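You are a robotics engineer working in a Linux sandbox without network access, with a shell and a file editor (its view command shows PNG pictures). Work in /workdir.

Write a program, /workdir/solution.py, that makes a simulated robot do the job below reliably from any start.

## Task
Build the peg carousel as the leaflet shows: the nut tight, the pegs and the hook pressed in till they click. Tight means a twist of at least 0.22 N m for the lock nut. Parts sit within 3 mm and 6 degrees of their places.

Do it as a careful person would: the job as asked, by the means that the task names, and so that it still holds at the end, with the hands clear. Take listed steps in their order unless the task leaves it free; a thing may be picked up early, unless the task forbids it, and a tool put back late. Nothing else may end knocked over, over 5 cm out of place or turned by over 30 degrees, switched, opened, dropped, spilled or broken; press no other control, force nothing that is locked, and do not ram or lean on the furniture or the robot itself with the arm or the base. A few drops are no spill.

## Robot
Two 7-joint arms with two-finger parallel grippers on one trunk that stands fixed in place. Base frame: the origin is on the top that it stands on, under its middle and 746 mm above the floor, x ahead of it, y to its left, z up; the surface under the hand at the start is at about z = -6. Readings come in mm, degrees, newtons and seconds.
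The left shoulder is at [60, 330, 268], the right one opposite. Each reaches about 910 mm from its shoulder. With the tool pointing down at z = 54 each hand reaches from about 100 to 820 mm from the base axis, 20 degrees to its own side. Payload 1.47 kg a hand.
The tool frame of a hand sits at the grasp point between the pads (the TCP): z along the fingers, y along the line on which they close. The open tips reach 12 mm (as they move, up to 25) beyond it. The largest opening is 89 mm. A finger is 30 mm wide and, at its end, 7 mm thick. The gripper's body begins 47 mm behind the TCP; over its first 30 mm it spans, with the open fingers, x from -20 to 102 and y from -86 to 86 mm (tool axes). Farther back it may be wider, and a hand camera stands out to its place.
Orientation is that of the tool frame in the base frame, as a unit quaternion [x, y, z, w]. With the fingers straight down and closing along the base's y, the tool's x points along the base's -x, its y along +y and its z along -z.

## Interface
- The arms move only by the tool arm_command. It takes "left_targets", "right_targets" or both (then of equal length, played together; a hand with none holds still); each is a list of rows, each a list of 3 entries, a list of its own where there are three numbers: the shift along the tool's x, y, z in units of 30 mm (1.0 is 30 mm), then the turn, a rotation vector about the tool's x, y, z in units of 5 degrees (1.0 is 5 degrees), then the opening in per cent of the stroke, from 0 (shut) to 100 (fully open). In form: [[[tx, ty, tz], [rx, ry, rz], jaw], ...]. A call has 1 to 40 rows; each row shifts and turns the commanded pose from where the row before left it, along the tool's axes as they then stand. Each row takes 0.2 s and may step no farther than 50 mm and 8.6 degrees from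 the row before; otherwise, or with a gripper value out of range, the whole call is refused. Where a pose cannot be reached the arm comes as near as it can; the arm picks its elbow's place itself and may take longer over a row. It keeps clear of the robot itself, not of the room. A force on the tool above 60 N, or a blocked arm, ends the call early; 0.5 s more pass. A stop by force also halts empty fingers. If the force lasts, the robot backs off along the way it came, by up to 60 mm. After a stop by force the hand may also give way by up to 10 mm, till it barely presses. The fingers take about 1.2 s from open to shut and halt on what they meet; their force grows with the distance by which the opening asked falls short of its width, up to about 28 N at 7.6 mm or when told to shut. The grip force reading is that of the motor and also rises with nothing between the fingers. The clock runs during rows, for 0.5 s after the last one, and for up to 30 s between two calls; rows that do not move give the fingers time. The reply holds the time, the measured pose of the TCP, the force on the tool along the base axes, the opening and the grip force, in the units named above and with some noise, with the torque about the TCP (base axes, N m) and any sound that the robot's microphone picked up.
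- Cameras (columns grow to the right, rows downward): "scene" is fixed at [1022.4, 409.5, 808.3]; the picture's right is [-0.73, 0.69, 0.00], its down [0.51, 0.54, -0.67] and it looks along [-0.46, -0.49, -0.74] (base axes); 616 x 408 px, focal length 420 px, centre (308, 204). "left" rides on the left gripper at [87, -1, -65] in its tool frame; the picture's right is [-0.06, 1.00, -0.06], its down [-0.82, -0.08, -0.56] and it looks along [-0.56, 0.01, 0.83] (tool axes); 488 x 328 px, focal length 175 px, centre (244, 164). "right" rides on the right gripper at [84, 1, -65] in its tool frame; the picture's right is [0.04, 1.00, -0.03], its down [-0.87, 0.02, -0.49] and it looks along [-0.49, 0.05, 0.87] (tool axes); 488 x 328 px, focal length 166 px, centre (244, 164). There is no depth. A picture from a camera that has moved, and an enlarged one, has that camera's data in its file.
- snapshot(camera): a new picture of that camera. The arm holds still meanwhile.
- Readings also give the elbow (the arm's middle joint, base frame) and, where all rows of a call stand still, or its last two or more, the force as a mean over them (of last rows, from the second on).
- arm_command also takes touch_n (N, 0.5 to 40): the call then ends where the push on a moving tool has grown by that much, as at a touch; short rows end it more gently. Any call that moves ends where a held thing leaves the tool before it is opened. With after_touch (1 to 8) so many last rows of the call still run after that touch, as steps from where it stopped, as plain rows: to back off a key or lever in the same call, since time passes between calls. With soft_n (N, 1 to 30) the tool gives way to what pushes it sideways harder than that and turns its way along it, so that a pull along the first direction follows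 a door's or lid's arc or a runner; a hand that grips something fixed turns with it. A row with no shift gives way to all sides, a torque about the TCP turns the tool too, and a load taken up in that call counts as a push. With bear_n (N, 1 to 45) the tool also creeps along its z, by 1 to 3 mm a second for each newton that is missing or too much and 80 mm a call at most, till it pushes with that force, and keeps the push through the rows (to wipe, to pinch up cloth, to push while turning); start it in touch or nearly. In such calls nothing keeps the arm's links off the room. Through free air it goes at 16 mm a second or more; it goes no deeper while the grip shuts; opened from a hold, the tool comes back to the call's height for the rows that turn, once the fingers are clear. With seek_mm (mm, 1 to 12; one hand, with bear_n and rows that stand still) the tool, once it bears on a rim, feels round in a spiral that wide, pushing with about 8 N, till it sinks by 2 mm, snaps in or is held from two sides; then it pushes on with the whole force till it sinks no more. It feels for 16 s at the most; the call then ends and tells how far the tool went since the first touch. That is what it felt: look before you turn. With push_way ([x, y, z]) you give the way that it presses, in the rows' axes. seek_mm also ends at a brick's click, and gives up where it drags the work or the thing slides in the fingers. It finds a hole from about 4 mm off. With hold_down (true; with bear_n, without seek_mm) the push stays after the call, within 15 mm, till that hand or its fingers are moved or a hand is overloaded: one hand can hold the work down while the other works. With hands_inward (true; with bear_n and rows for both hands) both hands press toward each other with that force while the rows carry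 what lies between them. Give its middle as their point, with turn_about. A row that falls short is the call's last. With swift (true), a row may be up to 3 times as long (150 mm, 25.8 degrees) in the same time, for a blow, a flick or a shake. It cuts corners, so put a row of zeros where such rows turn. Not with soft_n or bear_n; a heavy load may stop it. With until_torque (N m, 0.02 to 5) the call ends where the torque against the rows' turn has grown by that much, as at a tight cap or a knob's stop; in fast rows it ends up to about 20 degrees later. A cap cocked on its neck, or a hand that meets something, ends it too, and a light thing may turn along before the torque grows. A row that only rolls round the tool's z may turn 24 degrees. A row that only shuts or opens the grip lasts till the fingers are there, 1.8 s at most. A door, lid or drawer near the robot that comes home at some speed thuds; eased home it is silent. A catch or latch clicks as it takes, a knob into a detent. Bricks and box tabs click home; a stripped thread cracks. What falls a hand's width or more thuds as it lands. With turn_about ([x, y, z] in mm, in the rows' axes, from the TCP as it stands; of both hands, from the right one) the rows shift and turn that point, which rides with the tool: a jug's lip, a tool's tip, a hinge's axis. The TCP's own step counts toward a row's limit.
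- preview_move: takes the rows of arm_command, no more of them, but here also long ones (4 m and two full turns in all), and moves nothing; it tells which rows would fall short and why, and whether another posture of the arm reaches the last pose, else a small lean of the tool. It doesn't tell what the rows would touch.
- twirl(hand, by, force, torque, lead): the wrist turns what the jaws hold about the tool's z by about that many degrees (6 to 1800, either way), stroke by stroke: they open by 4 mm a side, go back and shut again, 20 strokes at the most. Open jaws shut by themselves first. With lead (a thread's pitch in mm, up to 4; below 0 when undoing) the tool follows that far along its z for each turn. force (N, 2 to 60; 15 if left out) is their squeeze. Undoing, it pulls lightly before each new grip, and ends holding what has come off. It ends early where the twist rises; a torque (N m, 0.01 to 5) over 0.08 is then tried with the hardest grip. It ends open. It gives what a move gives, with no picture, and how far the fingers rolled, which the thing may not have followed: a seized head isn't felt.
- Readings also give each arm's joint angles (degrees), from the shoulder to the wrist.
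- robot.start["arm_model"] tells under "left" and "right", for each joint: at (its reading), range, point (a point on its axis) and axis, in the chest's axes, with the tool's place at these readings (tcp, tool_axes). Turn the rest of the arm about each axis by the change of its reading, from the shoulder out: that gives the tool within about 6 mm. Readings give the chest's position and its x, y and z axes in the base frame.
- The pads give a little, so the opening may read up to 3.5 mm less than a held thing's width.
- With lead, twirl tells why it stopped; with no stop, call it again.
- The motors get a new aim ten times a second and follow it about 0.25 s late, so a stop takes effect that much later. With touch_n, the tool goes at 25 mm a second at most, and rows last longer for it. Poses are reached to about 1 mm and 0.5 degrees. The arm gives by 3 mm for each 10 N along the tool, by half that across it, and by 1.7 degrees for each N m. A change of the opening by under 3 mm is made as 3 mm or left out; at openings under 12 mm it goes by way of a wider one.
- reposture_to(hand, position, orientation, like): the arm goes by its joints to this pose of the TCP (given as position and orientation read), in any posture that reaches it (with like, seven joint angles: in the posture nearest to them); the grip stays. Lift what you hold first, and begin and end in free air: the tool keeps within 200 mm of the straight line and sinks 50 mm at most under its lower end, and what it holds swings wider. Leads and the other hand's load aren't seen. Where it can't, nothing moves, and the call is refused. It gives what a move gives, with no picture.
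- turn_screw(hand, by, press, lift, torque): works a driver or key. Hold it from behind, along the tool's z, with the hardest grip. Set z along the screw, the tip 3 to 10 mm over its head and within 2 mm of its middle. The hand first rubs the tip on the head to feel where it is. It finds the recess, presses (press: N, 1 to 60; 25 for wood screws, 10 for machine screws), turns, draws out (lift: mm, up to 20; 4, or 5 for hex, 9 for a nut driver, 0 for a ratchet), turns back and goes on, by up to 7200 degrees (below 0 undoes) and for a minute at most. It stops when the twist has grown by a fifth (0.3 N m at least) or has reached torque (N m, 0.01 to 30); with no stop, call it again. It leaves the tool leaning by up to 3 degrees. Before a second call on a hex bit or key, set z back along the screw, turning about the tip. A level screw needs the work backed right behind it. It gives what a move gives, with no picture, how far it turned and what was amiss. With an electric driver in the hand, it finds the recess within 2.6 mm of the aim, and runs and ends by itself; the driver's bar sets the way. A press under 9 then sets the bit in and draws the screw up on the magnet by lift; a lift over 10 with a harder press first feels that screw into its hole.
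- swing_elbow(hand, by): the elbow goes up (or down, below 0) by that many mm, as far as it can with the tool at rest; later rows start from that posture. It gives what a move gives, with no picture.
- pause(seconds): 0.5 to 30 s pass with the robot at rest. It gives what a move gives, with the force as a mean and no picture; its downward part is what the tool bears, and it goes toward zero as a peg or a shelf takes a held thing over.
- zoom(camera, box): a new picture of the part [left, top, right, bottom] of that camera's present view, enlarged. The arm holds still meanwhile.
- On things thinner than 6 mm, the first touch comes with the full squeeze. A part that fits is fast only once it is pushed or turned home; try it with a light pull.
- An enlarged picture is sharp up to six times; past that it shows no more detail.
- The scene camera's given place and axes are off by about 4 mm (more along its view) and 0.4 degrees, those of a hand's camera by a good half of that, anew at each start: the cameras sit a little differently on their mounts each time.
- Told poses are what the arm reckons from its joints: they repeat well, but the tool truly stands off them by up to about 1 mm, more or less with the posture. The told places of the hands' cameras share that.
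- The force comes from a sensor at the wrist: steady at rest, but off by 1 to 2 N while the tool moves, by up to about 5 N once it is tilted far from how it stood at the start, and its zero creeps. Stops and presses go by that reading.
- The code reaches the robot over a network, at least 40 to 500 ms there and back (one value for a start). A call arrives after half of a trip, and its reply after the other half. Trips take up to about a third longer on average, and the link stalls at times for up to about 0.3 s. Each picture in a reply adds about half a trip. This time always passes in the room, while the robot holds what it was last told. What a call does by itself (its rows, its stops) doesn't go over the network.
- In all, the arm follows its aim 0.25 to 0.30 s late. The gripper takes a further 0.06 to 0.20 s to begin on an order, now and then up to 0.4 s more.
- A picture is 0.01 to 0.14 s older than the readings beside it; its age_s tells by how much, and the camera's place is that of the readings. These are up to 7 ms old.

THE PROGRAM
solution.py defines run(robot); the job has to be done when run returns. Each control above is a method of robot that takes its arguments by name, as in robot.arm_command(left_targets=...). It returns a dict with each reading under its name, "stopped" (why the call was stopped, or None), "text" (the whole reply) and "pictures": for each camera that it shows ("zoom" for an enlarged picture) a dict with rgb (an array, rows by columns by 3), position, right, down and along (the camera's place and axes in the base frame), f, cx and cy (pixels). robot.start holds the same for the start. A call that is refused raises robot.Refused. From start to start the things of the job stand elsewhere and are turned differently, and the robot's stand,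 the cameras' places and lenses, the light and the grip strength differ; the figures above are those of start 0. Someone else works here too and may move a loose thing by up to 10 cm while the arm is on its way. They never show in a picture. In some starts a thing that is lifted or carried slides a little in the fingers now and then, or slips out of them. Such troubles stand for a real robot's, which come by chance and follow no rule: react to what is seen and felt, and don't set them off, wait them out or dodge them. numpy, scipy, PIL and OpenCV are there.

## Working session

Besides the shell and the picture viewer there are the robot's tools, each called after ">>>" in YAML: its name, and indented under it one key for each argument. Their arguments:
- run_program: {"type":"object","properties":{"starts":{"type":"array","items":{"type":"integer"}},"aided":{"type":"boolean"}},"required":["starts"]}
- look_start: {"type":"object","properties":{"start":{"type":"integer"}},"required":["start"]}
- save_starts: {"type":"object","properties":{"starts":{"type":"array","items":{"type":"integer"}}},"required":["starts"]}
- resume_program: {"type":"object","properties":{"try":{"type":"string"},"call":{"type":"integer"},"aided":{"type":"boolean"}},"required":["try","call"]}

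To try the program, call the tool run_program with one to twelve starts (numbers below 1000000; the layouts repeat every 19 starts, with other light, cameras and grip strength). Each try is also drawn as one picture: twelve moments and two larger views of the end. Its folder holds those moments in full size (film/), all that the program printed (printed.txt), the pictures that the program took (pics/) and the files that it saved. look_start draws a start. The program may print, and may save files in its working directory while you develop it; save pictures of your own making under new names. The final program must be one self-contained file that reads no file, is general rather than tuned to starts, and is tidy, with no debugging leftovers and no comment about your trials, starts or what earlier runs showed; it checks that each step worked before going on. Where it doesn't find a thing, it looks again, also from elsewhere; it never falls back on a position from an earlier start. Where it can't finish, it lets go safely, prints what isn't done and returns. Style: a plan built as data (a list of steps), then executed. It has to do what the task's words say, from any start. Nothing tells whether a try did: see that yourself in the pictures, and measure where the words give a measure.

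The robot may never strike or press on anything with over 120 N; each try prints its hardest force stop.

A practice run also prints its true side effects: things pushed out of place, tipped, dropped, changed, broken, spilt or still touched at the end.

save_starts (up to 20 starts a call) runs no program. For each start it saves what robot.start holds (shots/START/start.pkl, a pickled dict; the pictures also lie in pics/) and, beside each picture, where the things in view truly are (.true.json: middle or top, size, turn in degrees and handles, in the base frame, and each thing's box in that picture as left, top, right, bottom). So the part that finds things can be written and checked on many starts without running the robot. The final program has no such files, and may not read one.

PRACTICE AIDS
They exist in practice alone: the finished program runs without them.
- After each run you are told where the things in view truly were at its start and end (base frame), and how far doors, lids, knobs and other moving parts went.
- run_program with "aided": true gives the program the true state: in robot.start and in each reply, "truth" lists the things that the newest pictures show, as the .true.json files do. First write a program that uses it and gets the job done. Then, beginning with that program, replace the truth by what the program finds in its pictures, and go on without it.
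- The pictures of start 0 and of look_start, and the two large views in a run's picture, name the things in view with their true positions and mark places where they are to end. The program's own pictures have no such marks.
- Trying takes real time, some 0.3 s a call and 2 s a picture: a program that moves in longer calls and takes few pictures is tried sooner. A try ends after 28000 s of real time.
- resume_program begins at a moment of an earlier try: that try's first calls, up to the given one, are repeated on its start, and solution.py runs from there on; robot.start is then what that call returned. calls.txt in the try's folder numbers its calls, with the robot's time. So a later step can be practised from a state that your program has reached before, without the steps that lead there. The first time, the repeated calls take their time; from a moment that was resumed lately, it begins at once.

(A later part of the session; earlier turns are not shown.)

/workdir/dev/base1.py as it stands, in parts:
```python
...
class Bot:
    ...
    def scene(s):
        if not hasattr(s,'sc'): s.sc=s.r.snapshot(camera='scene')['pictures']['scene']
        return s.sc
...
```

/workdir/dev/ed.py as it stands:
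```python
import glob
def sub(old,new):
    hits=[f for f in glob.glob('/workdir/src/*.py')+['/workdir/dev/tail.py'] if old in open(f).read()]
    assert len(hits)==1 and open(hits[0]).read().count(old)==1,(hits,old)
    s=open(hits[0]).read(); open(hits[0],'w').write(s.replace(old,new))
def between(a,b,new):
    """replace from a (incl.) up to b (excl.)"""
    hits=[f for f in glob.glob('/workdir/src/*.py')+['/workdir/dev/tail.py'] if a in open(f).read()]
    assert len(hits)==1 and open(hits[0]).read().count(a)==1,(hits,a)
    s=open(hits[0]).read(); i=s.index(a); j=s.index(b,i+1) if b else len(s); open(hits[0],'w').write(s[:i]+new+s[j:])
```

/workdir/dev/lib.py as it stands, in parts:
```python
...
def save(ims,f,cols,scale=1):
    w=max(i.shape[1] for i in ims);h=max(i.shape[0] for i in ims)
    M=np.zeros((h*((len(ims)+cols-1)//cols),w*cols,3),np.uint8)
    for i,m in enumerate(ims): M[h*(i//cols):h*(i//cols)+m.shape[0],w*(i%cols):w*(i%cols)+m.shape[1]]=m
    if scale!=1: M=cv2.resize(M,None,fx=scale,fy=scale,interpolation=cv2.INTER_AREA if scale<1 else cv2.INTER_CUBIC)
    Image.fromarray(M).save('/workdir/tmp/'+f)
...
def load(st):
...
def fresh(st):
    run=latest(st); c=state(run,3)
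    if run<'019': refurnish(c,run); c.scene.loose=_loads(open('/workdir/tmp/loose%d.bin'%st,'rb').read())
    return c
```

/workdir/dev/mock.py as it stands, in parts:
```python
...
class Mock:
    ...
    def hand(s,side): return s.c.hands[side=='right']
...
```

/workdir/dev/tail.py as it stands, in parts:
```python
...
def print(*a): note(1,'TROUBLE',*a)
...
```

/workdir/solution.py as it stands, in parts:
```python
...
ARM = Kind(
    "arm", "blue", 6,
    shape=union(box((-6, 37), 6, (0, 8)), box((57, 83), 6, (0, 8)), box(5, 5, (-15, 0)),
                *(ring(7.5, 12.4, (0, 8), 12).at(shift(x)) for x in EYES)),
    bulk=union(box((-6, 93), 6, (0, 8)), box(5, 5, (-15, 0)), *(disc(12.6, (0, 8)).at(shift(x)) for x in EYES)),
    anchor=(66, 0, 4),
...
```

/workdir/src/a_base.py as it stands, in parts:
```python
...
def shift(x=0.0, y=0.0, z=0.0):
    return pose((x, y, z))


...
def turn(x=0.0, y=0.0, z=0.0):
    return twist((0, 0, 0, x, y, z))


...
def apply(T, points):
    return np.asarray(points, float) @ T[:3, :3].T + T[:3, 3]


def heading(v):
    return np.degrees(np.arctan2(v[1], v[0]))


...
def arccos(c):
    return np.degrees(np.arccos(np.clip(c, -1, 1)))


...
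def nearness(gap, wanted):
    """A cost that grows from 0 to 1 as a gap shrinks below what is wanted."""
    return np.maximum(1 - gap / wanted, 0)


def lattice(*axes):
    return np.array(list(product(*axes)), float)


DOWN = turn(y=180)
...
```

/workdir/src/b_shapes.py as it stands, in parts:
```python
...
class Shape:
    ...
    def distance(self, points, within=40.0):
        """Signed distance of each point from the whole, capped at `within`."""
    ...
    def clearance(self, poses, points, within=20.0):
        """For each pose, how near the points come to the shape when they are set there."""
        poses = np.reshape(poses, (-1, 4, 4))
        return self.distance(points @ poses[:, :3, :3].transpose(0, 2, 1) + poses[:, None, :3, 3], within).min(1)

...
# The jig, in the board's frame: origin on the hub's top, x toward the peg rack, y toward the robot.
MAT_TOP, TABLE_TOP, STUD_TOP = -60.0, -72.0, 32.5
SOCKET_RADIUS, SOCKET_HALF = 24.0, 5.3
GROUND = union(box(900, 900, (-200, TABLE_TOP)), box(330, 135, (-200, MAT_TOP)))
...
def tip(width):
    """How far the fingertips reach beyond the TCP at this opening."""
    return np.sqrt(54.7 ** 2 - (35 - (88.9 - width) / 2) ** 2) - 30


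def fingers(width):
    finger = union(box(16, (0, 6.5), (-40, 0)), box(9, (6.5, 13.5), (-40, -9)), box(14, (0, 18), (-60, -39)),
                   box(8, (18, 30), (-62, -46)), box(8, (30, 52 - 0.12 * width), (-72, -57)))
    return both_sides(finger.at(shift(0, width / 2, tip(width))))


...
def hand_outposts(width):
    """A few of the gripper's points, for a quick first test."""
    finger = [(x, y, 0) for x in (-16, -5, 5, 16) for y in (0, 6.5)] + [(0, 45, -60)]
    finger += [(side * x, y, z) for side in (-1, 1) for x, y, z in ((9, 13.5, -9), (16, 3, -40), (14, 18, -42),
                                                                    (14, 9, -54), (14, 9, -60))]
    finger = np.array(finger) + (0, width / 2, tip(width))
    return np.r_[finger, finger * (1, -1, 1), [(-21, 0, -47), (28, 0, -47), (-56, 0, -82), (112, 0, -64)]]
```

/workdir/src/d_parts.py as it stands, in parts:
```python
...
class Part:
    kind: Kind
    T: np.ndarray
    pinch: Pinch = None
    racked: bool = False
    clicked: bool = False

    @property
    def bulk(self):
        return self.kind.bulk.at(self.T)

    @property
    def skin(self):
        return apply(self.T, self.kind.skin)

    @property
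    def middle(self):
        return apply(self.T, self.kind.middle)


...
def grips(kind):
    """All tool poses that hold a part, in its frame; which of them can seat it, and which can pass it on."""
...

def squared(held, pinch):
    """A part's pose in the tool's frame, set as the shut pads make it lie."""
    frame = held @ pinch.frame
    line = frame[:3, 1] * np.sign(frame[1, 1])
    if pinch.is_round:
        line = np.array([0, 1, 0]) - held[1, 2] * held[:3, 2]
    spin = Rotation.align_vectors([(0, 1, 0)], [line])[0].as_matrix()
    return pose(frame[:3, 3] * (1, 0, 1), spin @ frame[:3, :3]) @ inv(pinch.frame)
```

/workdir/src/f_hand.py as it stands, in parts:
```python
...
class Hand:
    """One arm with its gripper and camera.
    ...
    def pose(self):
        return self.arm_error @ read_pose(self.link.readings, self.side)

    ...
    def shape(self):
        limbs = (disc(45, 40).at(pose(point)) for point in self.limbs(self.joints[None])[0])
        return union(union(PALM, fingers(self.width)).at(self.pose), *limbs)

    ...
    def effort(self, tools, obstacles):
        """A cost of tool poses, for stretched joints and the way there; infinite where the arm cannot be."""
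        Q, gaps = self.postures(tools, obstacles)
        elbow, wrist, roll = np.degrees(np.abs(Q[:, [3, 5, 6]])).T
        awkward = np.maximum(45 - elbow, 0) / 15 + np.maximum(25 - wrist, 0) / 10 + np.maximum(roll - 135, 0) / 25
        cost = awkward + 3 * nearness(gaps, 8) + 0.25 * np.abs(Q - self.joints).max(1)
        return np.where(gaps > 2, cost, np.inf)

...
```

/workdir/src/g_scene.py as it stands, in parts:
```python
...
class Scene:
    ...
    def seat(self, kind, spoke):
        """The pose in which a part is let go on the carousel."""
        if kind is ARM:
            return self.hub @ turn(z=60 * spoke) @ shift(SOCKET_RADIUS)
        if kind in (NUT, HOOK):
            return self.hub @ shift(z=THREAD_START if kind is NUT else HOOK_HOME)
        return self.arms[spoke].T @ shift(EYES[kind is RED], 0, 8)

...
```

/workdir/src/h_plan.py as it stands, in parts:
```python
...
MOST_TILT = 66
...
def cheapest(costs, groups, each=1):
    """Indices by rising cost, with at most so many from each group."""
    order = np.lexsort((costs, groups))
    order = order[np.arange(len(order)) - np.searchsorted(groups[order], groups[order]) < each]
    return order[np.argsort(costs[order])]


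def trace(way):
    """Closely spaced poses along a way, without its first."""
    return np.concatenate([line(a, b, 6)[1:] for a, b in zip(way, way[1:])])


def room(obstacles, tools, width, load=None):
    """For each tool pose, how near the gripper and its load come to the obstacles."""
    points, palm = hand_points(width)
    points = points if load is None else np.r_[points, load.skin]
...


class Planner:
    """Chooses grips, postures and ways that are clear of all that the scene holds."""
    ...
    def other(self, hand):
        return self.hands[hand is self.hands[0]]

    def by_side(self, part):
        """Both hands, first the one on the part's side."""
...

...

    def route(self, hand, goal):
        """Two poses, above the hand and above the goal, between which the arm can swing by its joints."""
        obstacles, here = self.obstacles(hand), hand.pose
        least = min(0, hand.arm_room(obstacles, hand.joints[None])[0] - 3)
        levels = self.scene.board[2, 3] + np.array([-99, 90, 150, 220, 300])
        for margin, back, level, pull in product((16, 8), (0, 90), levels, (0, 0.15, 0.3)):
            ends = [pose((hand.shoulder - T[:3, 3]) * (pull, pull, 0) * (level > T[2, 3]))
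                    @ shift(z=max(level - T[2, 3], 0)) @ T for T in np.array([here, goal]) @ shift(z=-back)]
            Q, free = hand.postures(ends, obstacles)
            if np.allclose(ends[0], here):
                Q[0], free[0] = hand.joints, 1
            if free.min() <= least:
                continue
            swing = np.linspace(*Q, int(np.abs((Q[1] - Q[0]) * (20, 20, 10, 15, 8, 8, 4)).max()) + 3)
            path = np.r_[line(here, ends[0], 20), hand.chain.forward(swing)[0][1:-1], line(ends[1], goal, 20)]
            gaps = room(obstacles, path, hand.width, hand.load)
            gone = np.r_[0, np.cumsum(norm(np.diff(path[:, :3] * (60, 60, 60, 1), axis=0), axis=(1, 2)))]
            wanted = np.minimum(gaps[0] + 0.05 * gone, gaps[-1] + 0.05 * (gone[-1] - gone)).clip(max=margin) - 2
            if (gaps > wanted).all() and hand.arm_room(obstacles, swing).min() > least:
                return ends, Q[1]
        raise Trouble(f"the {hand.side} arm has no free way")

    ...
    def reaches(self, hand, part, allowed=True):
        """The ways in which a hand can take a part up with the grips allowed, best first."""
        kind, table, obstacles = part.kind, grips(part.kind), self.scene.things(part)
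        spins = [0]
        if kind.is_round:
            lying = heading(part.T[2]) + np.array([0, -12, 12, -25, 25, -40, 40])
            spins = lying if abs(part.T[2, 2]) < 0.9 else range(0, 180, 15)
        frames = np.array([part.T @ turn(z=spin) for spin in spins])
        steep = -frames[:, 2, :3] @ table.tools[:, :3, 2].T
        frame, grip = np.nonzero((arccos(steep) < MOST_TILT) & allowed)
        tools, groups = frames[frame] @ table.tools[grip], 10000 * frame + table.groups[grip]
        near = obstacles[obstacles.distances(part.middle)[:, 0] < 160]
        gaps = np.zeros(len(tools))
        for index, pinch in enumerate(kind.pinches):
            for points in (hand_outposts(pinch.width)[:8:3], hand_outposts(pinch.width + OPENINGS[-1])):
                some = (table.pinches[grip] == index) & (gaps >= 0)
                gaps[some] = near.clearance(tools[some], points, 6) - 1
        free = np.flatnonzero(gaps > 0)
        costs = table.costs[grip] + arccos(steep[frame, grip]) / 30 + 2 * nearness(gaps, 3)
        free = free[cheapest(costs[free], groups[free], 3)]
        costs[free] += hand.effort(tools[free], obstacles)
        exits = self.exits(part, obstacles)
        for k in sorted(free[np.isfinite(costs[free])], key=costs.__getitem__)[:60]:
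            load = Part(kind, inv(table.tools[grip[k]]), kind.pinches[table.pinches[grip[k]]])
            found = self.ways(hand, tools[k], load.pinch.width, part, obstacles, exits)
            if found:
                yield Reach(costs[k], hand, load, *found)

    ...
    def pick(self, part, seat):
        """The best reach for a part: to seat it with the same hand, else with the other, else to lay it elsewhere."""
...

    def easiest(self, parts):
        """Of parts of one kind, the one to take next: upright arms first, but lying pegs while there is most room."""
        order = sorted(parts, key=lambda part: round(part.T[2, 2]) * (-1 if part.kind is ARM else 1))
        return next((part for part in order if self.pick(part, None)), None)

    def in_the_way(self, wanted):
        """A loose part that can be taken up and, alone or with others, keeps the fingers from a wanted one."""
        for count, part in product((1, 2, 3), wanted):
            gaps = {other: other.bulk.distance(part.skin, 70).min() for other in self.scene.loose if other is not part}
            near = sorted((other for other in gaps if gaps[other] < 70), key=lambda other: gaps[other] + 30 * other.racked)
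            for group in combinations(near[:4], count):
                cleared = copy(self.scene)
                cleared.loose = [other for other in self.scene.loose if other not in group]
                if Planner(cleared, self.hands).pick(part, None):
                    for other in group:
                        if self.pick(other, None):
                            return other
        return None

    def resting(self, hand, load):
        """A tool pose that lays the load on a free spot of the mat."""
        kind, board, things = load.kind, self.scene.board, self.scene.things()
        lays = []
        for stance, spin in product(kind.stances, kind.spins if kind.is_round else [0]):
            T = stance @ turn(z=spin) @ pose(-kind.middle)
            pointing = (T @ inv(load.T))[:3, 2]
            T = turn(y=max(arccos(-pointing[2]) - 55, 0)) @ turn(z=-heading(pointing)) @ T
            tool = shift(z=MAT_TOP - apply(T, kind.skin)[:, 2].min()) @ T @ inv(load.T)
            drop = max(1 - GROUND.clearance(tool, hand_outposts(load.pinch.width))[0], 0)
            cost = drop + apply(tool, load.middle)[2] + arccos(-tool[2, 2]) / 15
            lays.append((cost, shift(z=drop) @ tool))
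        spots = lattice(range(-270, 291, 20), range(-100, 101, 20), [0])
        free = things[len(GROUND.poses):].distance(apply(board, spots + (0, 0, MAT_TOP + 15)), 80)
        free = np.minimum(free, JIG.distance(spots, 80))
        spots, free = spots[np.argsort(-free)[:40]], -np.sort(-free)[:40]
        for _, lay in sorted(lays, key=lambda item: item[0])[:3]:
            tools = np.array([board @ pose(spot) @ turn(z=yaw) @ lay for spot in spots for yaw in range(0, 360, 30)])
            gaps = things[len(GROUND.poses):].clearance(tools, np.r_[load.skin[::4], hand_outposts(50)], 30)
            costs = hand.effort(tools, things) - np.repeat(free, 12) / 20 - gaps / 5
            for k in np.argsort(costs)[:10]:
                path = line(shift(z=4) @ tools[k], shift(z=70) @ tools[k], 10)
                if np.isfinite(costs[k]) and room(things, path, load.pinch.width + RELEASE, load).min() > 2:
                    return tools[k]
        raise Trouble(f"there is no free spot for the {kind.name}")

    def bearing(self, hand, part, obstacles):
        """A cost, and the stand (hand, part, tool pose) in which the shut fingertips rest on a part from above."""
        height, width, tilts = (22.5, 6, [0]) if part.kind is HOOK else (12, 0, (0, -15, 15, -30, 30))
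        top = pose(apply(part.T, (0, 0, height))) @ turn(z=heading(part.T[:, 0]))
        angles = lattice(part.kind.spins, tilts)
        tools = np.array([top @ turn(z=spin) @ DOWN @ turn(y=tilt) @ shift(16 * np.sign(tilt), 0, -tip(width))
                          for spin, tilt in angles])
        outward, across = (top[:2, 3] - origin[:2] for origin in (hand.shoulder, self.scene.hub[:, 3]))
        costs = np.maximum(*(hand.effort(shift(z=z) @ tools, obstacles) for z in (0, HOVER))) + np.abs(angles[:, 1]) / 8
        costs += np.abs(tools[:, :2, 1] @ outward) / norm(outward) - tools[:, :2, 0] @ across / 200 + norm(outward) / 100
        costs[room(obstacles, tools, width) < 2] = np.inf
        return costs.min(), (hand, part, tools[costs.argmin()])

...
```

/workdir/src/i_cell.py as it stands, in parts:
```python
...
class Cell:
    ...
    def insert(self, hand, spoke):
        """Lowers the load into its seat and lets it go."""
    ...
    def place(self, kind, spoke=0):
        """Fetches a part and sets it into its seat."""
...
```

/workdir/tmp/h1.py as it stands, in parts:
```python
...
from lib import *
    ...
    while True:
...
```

View /workdir/tmp/a.png

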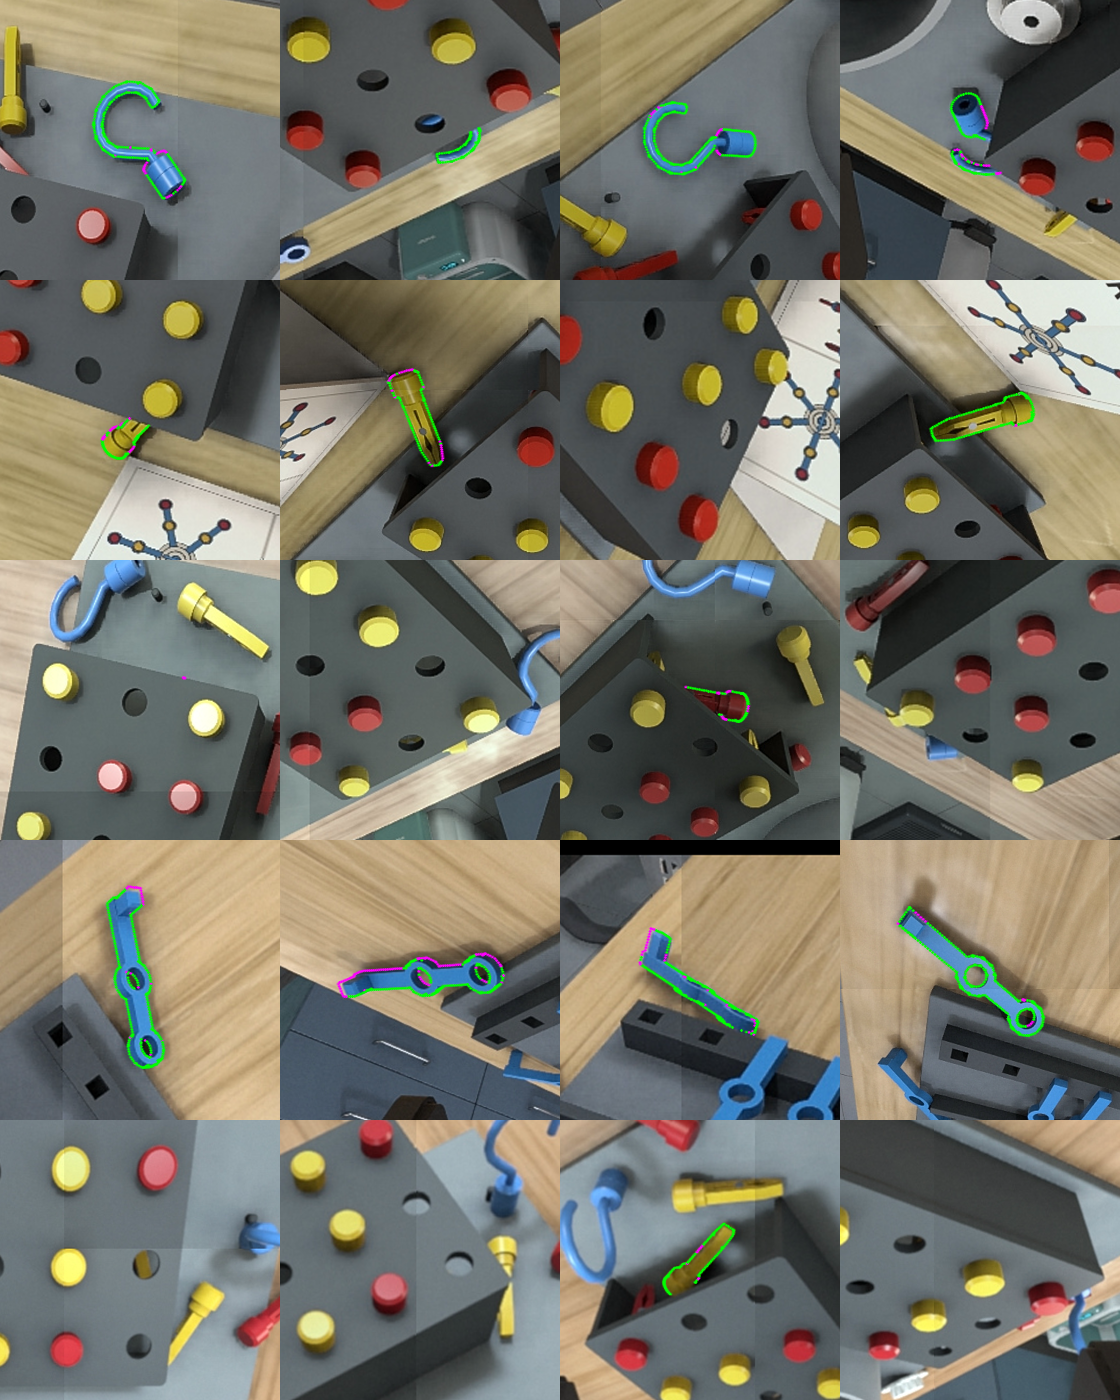

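```bash
cd /workdir && export OMP_NUM_THREADS=1 OPENBLAS_NUM_THREADS=1 && python - <<'E'
import sys; sys.path.insert(0,'dev')
from ed import *
sub('''def squared(held, pinch):''','''def levelled(T, pinch):
    """The pose into which level pads turn a part that lies askew."""
    frame = T @ pinch.frame
    if abs(frame[2, 1]) > 0.65:
        return T
    pitch = 15 * round(heading((frame[2, 2], -frame[2, 0])) / 15)
    return pose(frame[:3, 3]) @ turn(z=heading(frame[:, 1]) - 90) @ turn(y=pitch) @ inv(pinch.frame)


def squared(held, pinch):''')
sub('''        frames = np.array([part.T @ turn(z=spin) for spin in spins])
        steep = -frames[:, 2, :3] @ table.tools[:, :3, 2].T
        frame, grip = np.nonzero((arccos(steep) < MOST_TILT) & allowed)
        tools, groups = frames[frame] @ table.tools[grip], 10000 * frame + table.groups[grip]
''','''        frames = [[part.T @ turn(z=spin)] * len(kind.pinches) for spin in spins]
        frames.insert(0, [levelled(frames[0][0], pinch) for pinch in kind.pinches])
        tools = np.array(frames)[:, table.pinches] @ table.tools
        frame, grip = np.nonzero((arccos(-tools[..., 2, 2]) < MOST_TILT) & allowed)
        tools, groups = tools[frame, grip], 10000 * frame + table.groups[grip]
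''')
sub('''arccos(steep[frame, grip]) / 30 + 2 * nearness(gaps, 3)''','''arccos(-tools[:, 2, 2]) / 30 + 2 * nearness(gaps, 3) + 2 * (frame == 0)''')
E
python tmp/h1.py 1 6 7 8 & python tmp/h1.py  11  16 17; wait
```

```text
11 yellow peg [[241.0, 173.0, -62.0], [210.0, 116.0, -51.0]] [ 0.48  0.86 -0.16] [ 507.95 -157.22   71.54] 77.2
6 red peg [[229.0, -53.0, -43.0], [287.0, -27.0, -26.0]] [-0.89 -0.38 -0.24] [ 506.83 -116.56   64.72] 75.3
16 hook [[298.0, -25.0, -48.0], [288.0, -101.0, -56.0]] [-0.13 -0.99 -0.11] [468.13 -86.72  67.35] 84.4
17 yellow peg [[277.0, -27.0, -49.0], [216.0, -51.0, -51.0]] [0.93 0.36 0.04] [515.45 -23.21  66.48] 87.6
```

```bash
cd /workdir && export OMP_NUM_THREADS=1 OPENBLAS_NUM_THREADS=1 && cat > tmp/u1.py <<'E'
import sys; sys.path.insert(0,'/workdir/dev')
from lib import *
A=lattice(range(0,360,15),(0,15,25,35,45,55,62),range(0,360,15))
R=np.array([turn(z=a)@turn(y=t)@turn(z=s)@DOWN for a,t,s in A])
cor=lattice((-16,16),(-6.5,6.5),[tip(0)])
for st in map(int,sys.argv[1:]):
    c=fresh(st); B=c.scene.board; o=c.scene.solids; print(st,B[:3,3],heading(B[:,0]))
    low=np.array([min(apply(r,cor),key=lambda p:p[2]) for r in R])
    for X in (220,250,290):
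      for h in c.hands:
        T0=np.array([B@pose((X,-45,-55)-l)@r for r,l in zip(R,low)]); ok=np.isfinite(h.effort(T0,o))
        out=[]
        for z in (3,12,21):
            best=None; idx=np.flatnonzero(ok)
            for Y in range(-58,0,2):
                T=np.array([B@pose((X,Y,-60+z)-low[i])@R[i] for i in idx])
                if len(T)==0: break
                g=o.clearance(T,hand_outposts(0),5)>1; g[g]=room(o,T[g],0)>1 if g.any() else []
                idx=idx[g]
                if len(idx): best=(Y+54,A[idx[0]].astype(int).tolist())
            out.append(best)
        print('  ',X,h.side,ok.sum(),out,flush=True)
E
python tmp/u1.py 6 17 > tmp/o1.txt & python tmp/u1.py 7 16 > tmp/o2.txt; wait; cat tmp/o1.txt tmp/o2.txt
```

```text
6 [ 506.83 -116.56   64.72] 75.30503080580235
   220 left 2830 [(2, [315, 35, 90]), (4, [330, 45, 270]), (4, [330, 45, 270])]
   220 right 2107 [(10, [225, 45, 90]), (6, [210, 62, 285]), (6, [210, 62, 285])]
   250 left 2865 [(6, [330, 45, 270]), (4, [330, 45, 270]), (4, [330, 45, 270])]
   250 right 1831 [(4, [210, 55, 285]), (6, [210, 62, 285]), (6, [210, 62, 105])]
   290 left 2884 [(8, [330, 45, 270]), (6, [345, 62, 90]), (6, [345, 62, 90])]
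   290 right 1118 [(2, [210, 45, 285]), (6, [210, 62, 285]), (6, [210, 62, 285])]
17 [515.45 -23.21  66.48] 87.62847066935173
   220 left 3285 [(12, [300, 45, 270]), (8, [285, 45, 270]), (10, [315, 55, 90])]
   220 right 1096 [(-2, [195, 45, 285]), (-2, [180, 15, 90]), (2, [195, 55, 285])]
   250 left 3341 [(12, [240, 45, 90]), (12, [315, 55, 90]), (16, [315, 62, 90])]
   250 right 866 [None, (-4, [165, 15, 105]), (-2, [180, 25, 90])]
   290 left 3314 [(12, [300, 45, 270]), (12, [315, 55, 90]), (12, [330, 62, 90])]
   290 right 535 [None, None, None]
7 [541.02 101.    65.03] 98.83379857556898
   220 left 3234 [(12, [240, 45, 90]), (8, [240, 45, 90]), (10, [315, 55, 90])]
   220 right 400 [None, None, None]
   250 left 3235 [(12, [240, 45, 90]), (12, [315, 55, 90]), (12, [330, 62, 90])]
   250 right 207 [None, None, None]
   290 left 3222 [(12, [300, 45, 270]), (8, [225, 55, 285]), (8, [330, 55, 90])]
   290 right 16 [None, None, None]
16 [468.13 -86.72  67.35] 84.43238311486687
   220 left 3245 [(12, [300, 45, 270]), (12, [300, 55, 75]), (10, [300, 55, 270])]
   220 right 2397 [(10, [225, 45, 90]), (12, [225, 62, 285]), (8, [225, 62, 285])]
   250 left 3282 [(12, [240, 45, 90]), (12, [315, 55, 90]), (16, [315, 62, 90])]
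   250 right 2190 [(8, [225, 55, 285]), (12, [225, 62, 285]), (8, [225, 62, 105])]
   290 left 3308 [(12, [300, 45, 270]), (12, [300, 55, 75]), (12, [330, 62, 90])]
   290 right 1785 [(2, [210, 45, 285]), (6, [210, 62, 285]), (6, [210, 62, 285])]
```

```bash
cd /workdir && export OMP_NUM_THREADS=1 OPENBLAS_NUM_THREADS=1
cp -r src tmp/src_ctx5 && python - <<'E'
import sys; sys.path.insert(0,'dev')
from ed import *
sub('''    def route(self, hand, goal):''','''    def without(self, parts):
        """A planner for the scene as it will be once these loose parts are gone."""
        cleared = copy(self.scene)
        cleared.loose = [part for part in cleared.loose if part not in parts]
        return Planner(cleared, self.hands)

    def route(self, hand, goal):''')
between('''    def easiest(self, parts):''','''    def resting(self, hand, load):''','''    def easiest(self, parts):
        """Of parts of one kind, the one to take next: upright arms first, but lying pegs while there is most room."""
        order = sorted(parts, key=lambda part: (part.misses // 2, round(part.T[2, 2]) * (-1 if part.kind is ARM else 1)))
        return next((part for part in order if self.pick(part, None)), order[0])

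    def in_the_way(self, part):
        """A loose part that can be taken up and, alone or with others, keeps the fingers from this one."""
        gaps = {other: other.bulk.distance(part.skin, 70).min() for other in self.scene.loose if other is not part}
        near = sorted((other for other in gaps if gaps[other] < 70), key=lambda other: gaps[other] + 30 * other.racked)
        groups = (group for count in (1, 2, 3) for group in combinations(near[:4], count)
                  if self.without(group).pick(part, None))
        return next((other for group in groups for other in group if self.pick(other, None)), None)

    def pulls(self, part):
        """Level shifts that bring a part farther into the open, best first."""
        board, things, found = self.scene.board, self.scene.things(part), []
        column = np.r_[part.skin, part.skin + (0, 0, 45)]
        for yaw, far in product(range(0, 360, 30), (40, 65, 90)):
            pull = far * (board @ turn(z=yaw))[:3, 0]
            before, after = (things[len(GROUND.poses):].distance(column + step, 30).mean() for step in (0, pull))
            blocked = -min(things.clearance(trace([pose(), pose(pull)]), part.skin + (0, 0, 3)).min(), 0)
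            brink = apply(inv(board), part.skin + pull)[:, 1].min() - TABLE_EDGE
            found.append((before - after + 2 * blocked + far / 12 + 60 * nearness(brink, 60), pull))
        return [pull for cost, pull in sorted(found, key=lambda item: item[0])[:8] if cost < 5]

    def raking(self, hand, load, part):
        """The way on which the shut fingers, or the tenon of an arm in them, come down behind a part to draw it along.

        It leads over the end of the stroke, over its start and down, and then along the stroke.
        """
        board, things, width = self.scene.board, self.scene.things(part), load.pinch.width if load else 0
        prongs = [shift(z=ARM.entry) @ inv(load.T)] if load else [on_tiptoe(tilt, 0) for tilt in (0, -25, 25, -45, 45)]
        holds = np.array([pose(axes=board[:3, :3]) @ turn(z=yaw) @ prong for prong in prongs for yaw in range(0, 360, 15)])
        efforts = hand.effort(pose(part.middle) @ holds, things) + arccos(-holds[:, 2, 2]) / 30
        spots = lattice(range(-60, 61, 3), range(-60, 61, 3), (TABLE_TOP + 1.3, MAT_TOP + 1.3))
        spots = apply(board, spots + apply(inv(board), part.middle) * (1, 1, 0))
        spots = spots[self.scene.things().distance(spots + (0, 0, 6)) > 7]
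        points = np.r_[hand_outposts(width), load.skin[::3]] if load else hand_outposts(width)
        for pull in self.pulls(part):
            ahead = spots[:, None] + np.outer(range(8, 25, 2), pull / norm(pull))
            depths = np.minimum(*(part.bulk.distance(ahead + (0, 0, z)) for z in (2.5, 7))).min(1)
            spot, hold = np.nonzero(np.outer(depths < -1.5, np.isfinite(efforts)))
            costs = efforts[hold] + np.abs(np.cross(spots[spot] - part.middle, pull)[:, 2]) / norm(pull) / 6
            tools = holds[hold]
            tools[:, :3, 3] += spots[spot]
            gaps = np.minimum(self.scene.things()[len(GROUND.poses):].clearance(tools, points, 4),
                              4 * things.clearance(pose(pull) @ tools, points, 4))
            free = np.flatnonzero(gaps > 1.5)
            for k, lift in product(free[cheapest((costs - gaps)[free], hold[free], 3)][:25], (80, 24, 17)):
                way = np.array([shift(z=z) @ pose(along * pull) @ tools[k]
                                for along, z in ((1, 90), (1, lift), (0, lift), (0, 0), (1, 0), (1, 90))])
                if (room(things, trace(way), width, load).min() > 0.7 and room(part.bulk, trace(way[:4]), width, load).min() > 1.5
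                        and np.isfinite(hand.effort(way, things)).all()):
                    return way[:5]
        return None

''')
sub('''        tools = np.array([top @ turn(z=spin) @ DOWN @ turn(y=tilt) @ shift(16 * np.sign(tilt), 0, -tip(width))
                          for spin, tilt in angles])''','''        tools = np.array([top @ turn(z=spin) @ on_tiptoe(tilt, width) for spin, tilt in angles])''')
sub('''def fingers(width):''','''def on_tiptoe(tilt, width):
    """The tool's pose when it leans about its closing line, with the lowest edge of the fingertips at the origin."""
    return DOWN @ turn(y=tilt) @ shift(16 * np.sign(tilt), 0, -tip(width))


def fingers(width):''')
sub('''MAT_TOP, TABLE_TOP, STUD_TOP = -60.0, -72.0, 32.5''','''MAT_TOP, TABLE_TOP, TABLE_EDGE, STUD_TOP = -60.0, -72.0, -192.0, 32.5''')
sub('''    clicked: bool = False
''','''    clicked: bool = False
    misses: int = 0
''')
E
cat > tmp/u2.py <<'E'
import sys; sys.path.insert(0,'/workdir/dev')
from lib import *
for st,X,Y in eval(sys.argv[1]):
    c=fresh(st); sc=c.scene; iB=inv(sc.board); q=min((q for q in sc.loose if not q.racked),key=lambda q:norm(apply(iB,q.middle)-(X,Y,-50)))
    if st==6: q.T=sc.board@shift(242,-42,-50)@turn(z=202)@turn(y=87)
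    print(st,q.kind.name,[(iB[:2,:3]@p).round().tolist() for p in c.planner.pulls(q)])
    for h in c.planner.by_side(q):
        t0=time.time(); w=c.planner.raking(h,None,q); print('  finger',h.side,'%.1fs'%(time.time()-t0),None if w is None else ((iB@w)[2:,:3,3].round().tolist(),(iB@w)[0,:3,2]),flush=True)
    arm=Part(ARM,sc.seat(ARM,0),racked=True); h=c.hands[0]
    for r in islice(c.planner.reaches(h,arm,grips(ARM).pinches==1),12):
        t0=time.time(); w=c.planner.raking(h,r.load,q); print('  arm',r.load.T[:3,0],'%.1fs'%(time.time()-t0),None if w is None else ((iB@w@r.load.T)[2:,:3,3].round().tolist(),(iB@w@r.load.T)[0,:3,0]),flush=True)
        if w is not None: break
E
timeout 550 python tmp/u2.py "[(6,250,-40),(17,246,-40),(15,120,24)]" > tmp/o1.txt & timeout 550 python tmp/u2.py "[(16,293,-63),(1,230,-72),(11,226,144)]" > tmp/o2.txt; wait; cat tmp/o1.txt tmp/o2.txt
```

```text
6 red peg [[-20.0, -35.0], [-78.0, -45.0], [-0.0, -40.0], [-56.0, -33.0], [-35.0, -20.0]]
  finger left 2.3s None
  finger right 1.6s None
  arm [1. 0. 0.] 1.8s ([[231.0, -25.0, -20.0], [231.0, -25.0, -44.0], [231.0, -65.0, -44.0]], array([-0.71, -0.71,  0.  ]))
17 yellow peg [[20.0, -35.0], [78.0, -45.0], [33.0, -56.0]]
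  finger left 3.3s None
  finger right 1.0s None
  arm [1. 0. 0.] 2.6s None
  arm [1. 0. 0.] 2.4s None
  arm [1. 0. 0.] 2.5s None
  arm [-1.  0.  0.] 2.2s None
  arm [-1.  0.  0.] 2.2s None
  arm [-1.  0.  0.] 2.1s None
  arm [ 0.97  0.   -0.26] 2.9s None
  arm [0.97 0.   0.26] 2.3s None
  arm [ 0.97  0.   -0.26] 2.8s None
  arm [ 0.97  0.   -0.26] 2.9s None
  arm [0.97 0.   0.26] 2.3s None
  arm [0.97 0.   0.26] 2.2s None
15 lock nut [[0.0, 40.0], [0.0, 65.0], [20.0, 35.0], [0.0, 90.0], [20.0, -35.0], [-0.0, -90.0]]
  finger left 0.3s ([[120.0, -15.0, 45.0], [120.0, -15.0, -35.0], [120.0, 25.0, -35.0]], array([-0.,  0., -1.]))
  finger right 0.3s ([[120.0, -15.0, 45.0], [120.0, -15.0, -35.0], [120.0, 25.0, -35.0]], array([-0.,  0., -1.]))
  arm [1. 0. 0.] 0.3s ([[120.0, -12.0, 36.0], [120.0, -12.0, -44.0], [120.0, 28.0, -44.0]], array([-0., -1.,  0.]))
16 hook [[65.0, -0.0], [90.0, 0.0], [78.0, 45.0], [40.0, 0.0], [56.0, 32.0]]
  finger left 5.9s ([[254.0, -91.0, 45.0], [254.0, -91.0, -35.0], [294.0, -91.0, -35.0]], array([-0.,  0., -1.]))
  finger right 5.5s ([[252.0, -94.0, 49.0], [252.0, -94.0, -31.0], [292.0, -94.0, -31.0]], array([ 0.61,  0.35, -0.71]))
  arm [1. 0. 0.] 0.7s ([[284.0, -64.0, 36.0], [284.0, -64.0, -44.0], [349.0, -64.0, -44.0]], array([ 0.5 , -0.87,  0.  ]))
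1 yellow peg [[20.0, 35.0], [0.0, 40.0], [0.0, 65.0], [33.0, 56.0]]
  finger left 0.3s None
  finger right 0.1s None
  arm [1. 0. 0.] 1.8s None
  arm [1. 0. 0.] 1.7s None
  arm [1. 0. 0.] 1.8s None
  arm [-1.  0.  0.] 0.9s None
  arm [-1.  0.  0.] 1.0s None
  arm [-1.  0.  0.] 1.0s None
  arm [0.97 0.   0.26] 0.3s ([[219.0, -97.0, 36.0], [219.0, -97.0, -44.0], [239.0, -63.0, -44.0]], array([ 0.26, -0.97, -0.  ]))
11 yellow peg [[35.0, 20.0], [56.0, 32.0], [40.0, 0.0], [78.0, 45.0], [65.0, -0.0], [45.0, 78.0], [33.0, 56.0], [20.0, 35.0]]
  finger left 2.9s ([[202.0, 153.0, 45.0], [202.0, 153.0, -35.0], [242.0, 153.0, -35.0]], array([ 0.,  0., -1.]))
  finger right 2.9s ([[202.0, 153.0, 45.0], [202.0, 153.0, -35.0], [242.0, 153.0, -35.0]], array([ 0.,  0., -1.]))
  arm [1. 0. 0.] 0.4s ([[199.0, 129.0, -20.0], [199.0, 129.0, -44.0], [233.0, 149.0, -44.0]], array([0.87, 0.5 , 0.  ]))
```

```bash
cd /workdir && export OMP_NUM_THREADS=1 OPENBLAS_NUM_THREADS=1 && python - <<'E'
import sys; sys.path.insert(0,'dev')
from ed import *
between('''    def pulls(self, part):''','''    def raking(''','''    def pulls(self, part):
        """Level shifts that bring a part farther into the open, best first."""
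        board, solids, things, found = self.scene.board, self.scene.solids, self.scene.things(part), []
        column = np.r_[part.skin, part.skin + (0, 0, 45)]
        for yaw, far in product(range(0, 360, 30), (35, 55, 80)):
            pull = far * (board @ turn(z=yaw))[:3, 0]
            before, after = (solids[len(GROUND.poses):].distance(column + step, 30).mean() for step in (0, pull))
            tracks = np.linspace(part.skin, part.skin + pull, far // 4) + (0, 0, 3)
            stuck, bumped = ((shape.distance(tracks).min(0) < 0).mean() for shape in (solids, things))
            brink = apply(inv(board), part.skin + pull)[:, 1].min() - TABLE_EDGE
            found.append((before - after + 80 * stuck + 8 * bumped + far / 12 + 60 * nearness(brink, 70), pull))
        return [pull for cost, pull in sorted(found, key=lambda item: item[0])[:10] if cost < 10]

''')
E
sed -i 's/==1),12)/==1),4)/' tmp/u2.py
timeout 550 python tmp/u2.py "[(6,250,-40),(17,246,-40),(15,120,24)]" > tmp/o1.txt & timeout 550 python tmp/u2.py "[(16,293,-63),(1,230,-72),(11,226,144)]" > tmp/o2.txt; wait; cat tmp/o1.txt tmp/o2.txt
cat > dev/map.py <<'E'
from lib import *
def plan_view(sc,x=(100,400),y=(-190,60),s=1.5,extra=()):
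    im=np.full((int((y[1]-y[0])*s),int((x[1]-x[0])*s),3),30,np.uint8); iB=inv(sc.board)
    def d(shape,col):
        for c in apply(iB,shape.corners): cv2.polylines(im,[np.int32(cv2.convexHull(np.float32(np.c_[c[:,0]-x[0],y[1]-c[:,1]]*s)))],True,col,1)
    d(sc.solids,(140,140,140))
    for q in sc.parts: d(q.bulk,{'blue':(80,160,255),'red':(255,60,60),'yellow':(255,255,0)}.get(q.kind.colour,(255,255,255)))
    for e in extra: d(e,(0,255,0))
    return im
if __name__=='__main__': save([plan_view(fresh(int(a)).scene) for a in sys.argv[1:]],'a.png',2)
E
python dev/map.py 1 6 16 17
```

```text
6 red peg [[-28.0, -48.0], [-0.0, -55.0], [-0.0, -35.0], [-18.0, -30.0], [28.0, -48.0], [-69.0, -40.0], [-40.0, -69.0], [18.0, -30.0], [-48.0, -28.0], [-30.0, -18.0]]
  finger left 6.5s None
  finger right 4.2s None
  arm [1. 0. 0.] 1.5s ([[234.0, -13.0, -20.0], [234.0, -13.0, -44.0], [234.0, -68.0, -44.0]], array([-0.5 , -0.87,  0.  ]))
17 yellow peg [[28.0, -48.0], [-0.0, -55.0], [-28.0, -48.0], [-0.0, -35.0], [18.0, -30.0], [-18.0, -30.0], [-40.0, -69.0], [-69.0, -40.0], [40.0, -69.0], [-48.0, -28.0]]
  finger left 7.4s None
  finger right 2.1s None
  arm [1. 0. 0.] 6.0s None
  arm [1. 0. 0.] 6.0s None
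  arm [1. 0. 0.] 6.2s None
  arm [-1.  0.  0.] 5.6s None
15 lock nut [[0.0, 35.0], [0.0, 55.0], [18.0, 30.0], [0.0, 80.0], [18.0, -30.0], [-0.0, -80.0], [-0.0, -55.0], [-0.0, -35.0], [28.0, 48.0], [28.0, -48.0]]
  finger left 0.4s ([[120.0, -15.0, 45.0], [120.0, -15.0, -35.0], [120.0, 20.0, -35.0]], array([-0.,  0., -1.]))
  finger right 0.4s ([[120.0, -15.0, 45.0], [120.0, -15.0, -35.0], [120.0, 20.0, -35.0]], array([ 0., -0., -1.]))
  arm [1. 0. 0.] 0.4s ([[120.0, -12.0, 36.0], [120.0, -12.0, -44.0], [120.0, 23.0, -44.0]], array([-0., -1.,  0.]))
16 hook [[-35.0, 0.0], [-30.0, 17.0], [-55.0, 0.0], [-17.0, 30.0], [-80.0, 0.0], [-48.0, 27.0], [-30.0, -18.0], [-27.0, 48.0]]
  finger left 1.0s ([[332.0, -91.0, 45.0], [332.0, -91.0, -35.0], [297.0, -91.0, -35.0]], array([-0.,  0., -1.]))
  finger right 6.3s None
  arm [1. 0. 0.] 0.4s ([[326.0, -64.0, 36.0], [326.0, -64.0, -44.0], [291.0, -64.0, -44.0]], array([ 0.5 , -0.87,  0.  ]))
1 yellow peg [[30.0, -18.0], [35.0, -0.0], [-30.0, -18.0], [30.0, 17.0], [18.0, 30.0], [55.0, 0.0], [0.0, 35.0], [18.0, -30.0], [-17.0, 30.0], [48.0, 27.0]]
  finger left 3.2s None
  finger right 0.3s None
  arm [1. 0. 0.] 0.5s ([[216.0, -91.0, 36.0], [216.0, -91.0, -44.0], [246.0, -109.0, -44.0]], array([ 0.87, -0.5 ,  0.  ]))
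11 yellow peg [[48.0, 27.0], [30.0, 17.0], [69.0, 40.0], [35.0, -0.0], [55.0, -0.0], [40.0, 69.0], [30.0, -18.0], [28.0, 48.0], [80.0, 0.0], [18.0, 30.0]]
  finger left 4.1s ([[202.0, 150.0, 45.0], [202.0, 150.0, -35.0], [237.0, 150.0, -35.0]], array([ 0.,  0., -1.]))
  finger right 3.8s ([[202.0, 150.0, 45.0], [202.0, 150.0, -35.0], [237.0, 150.0, -35.0]], array([ 0.,  0., -1.]))
  arm [1. 0. 0.] 0.4s ([[199.0, 129.0, -20.0], [199.0, 129.0, -44.0], [246.0, 157.0, -44.0]], array([0.87, 0.5 , 0.  ]))
```

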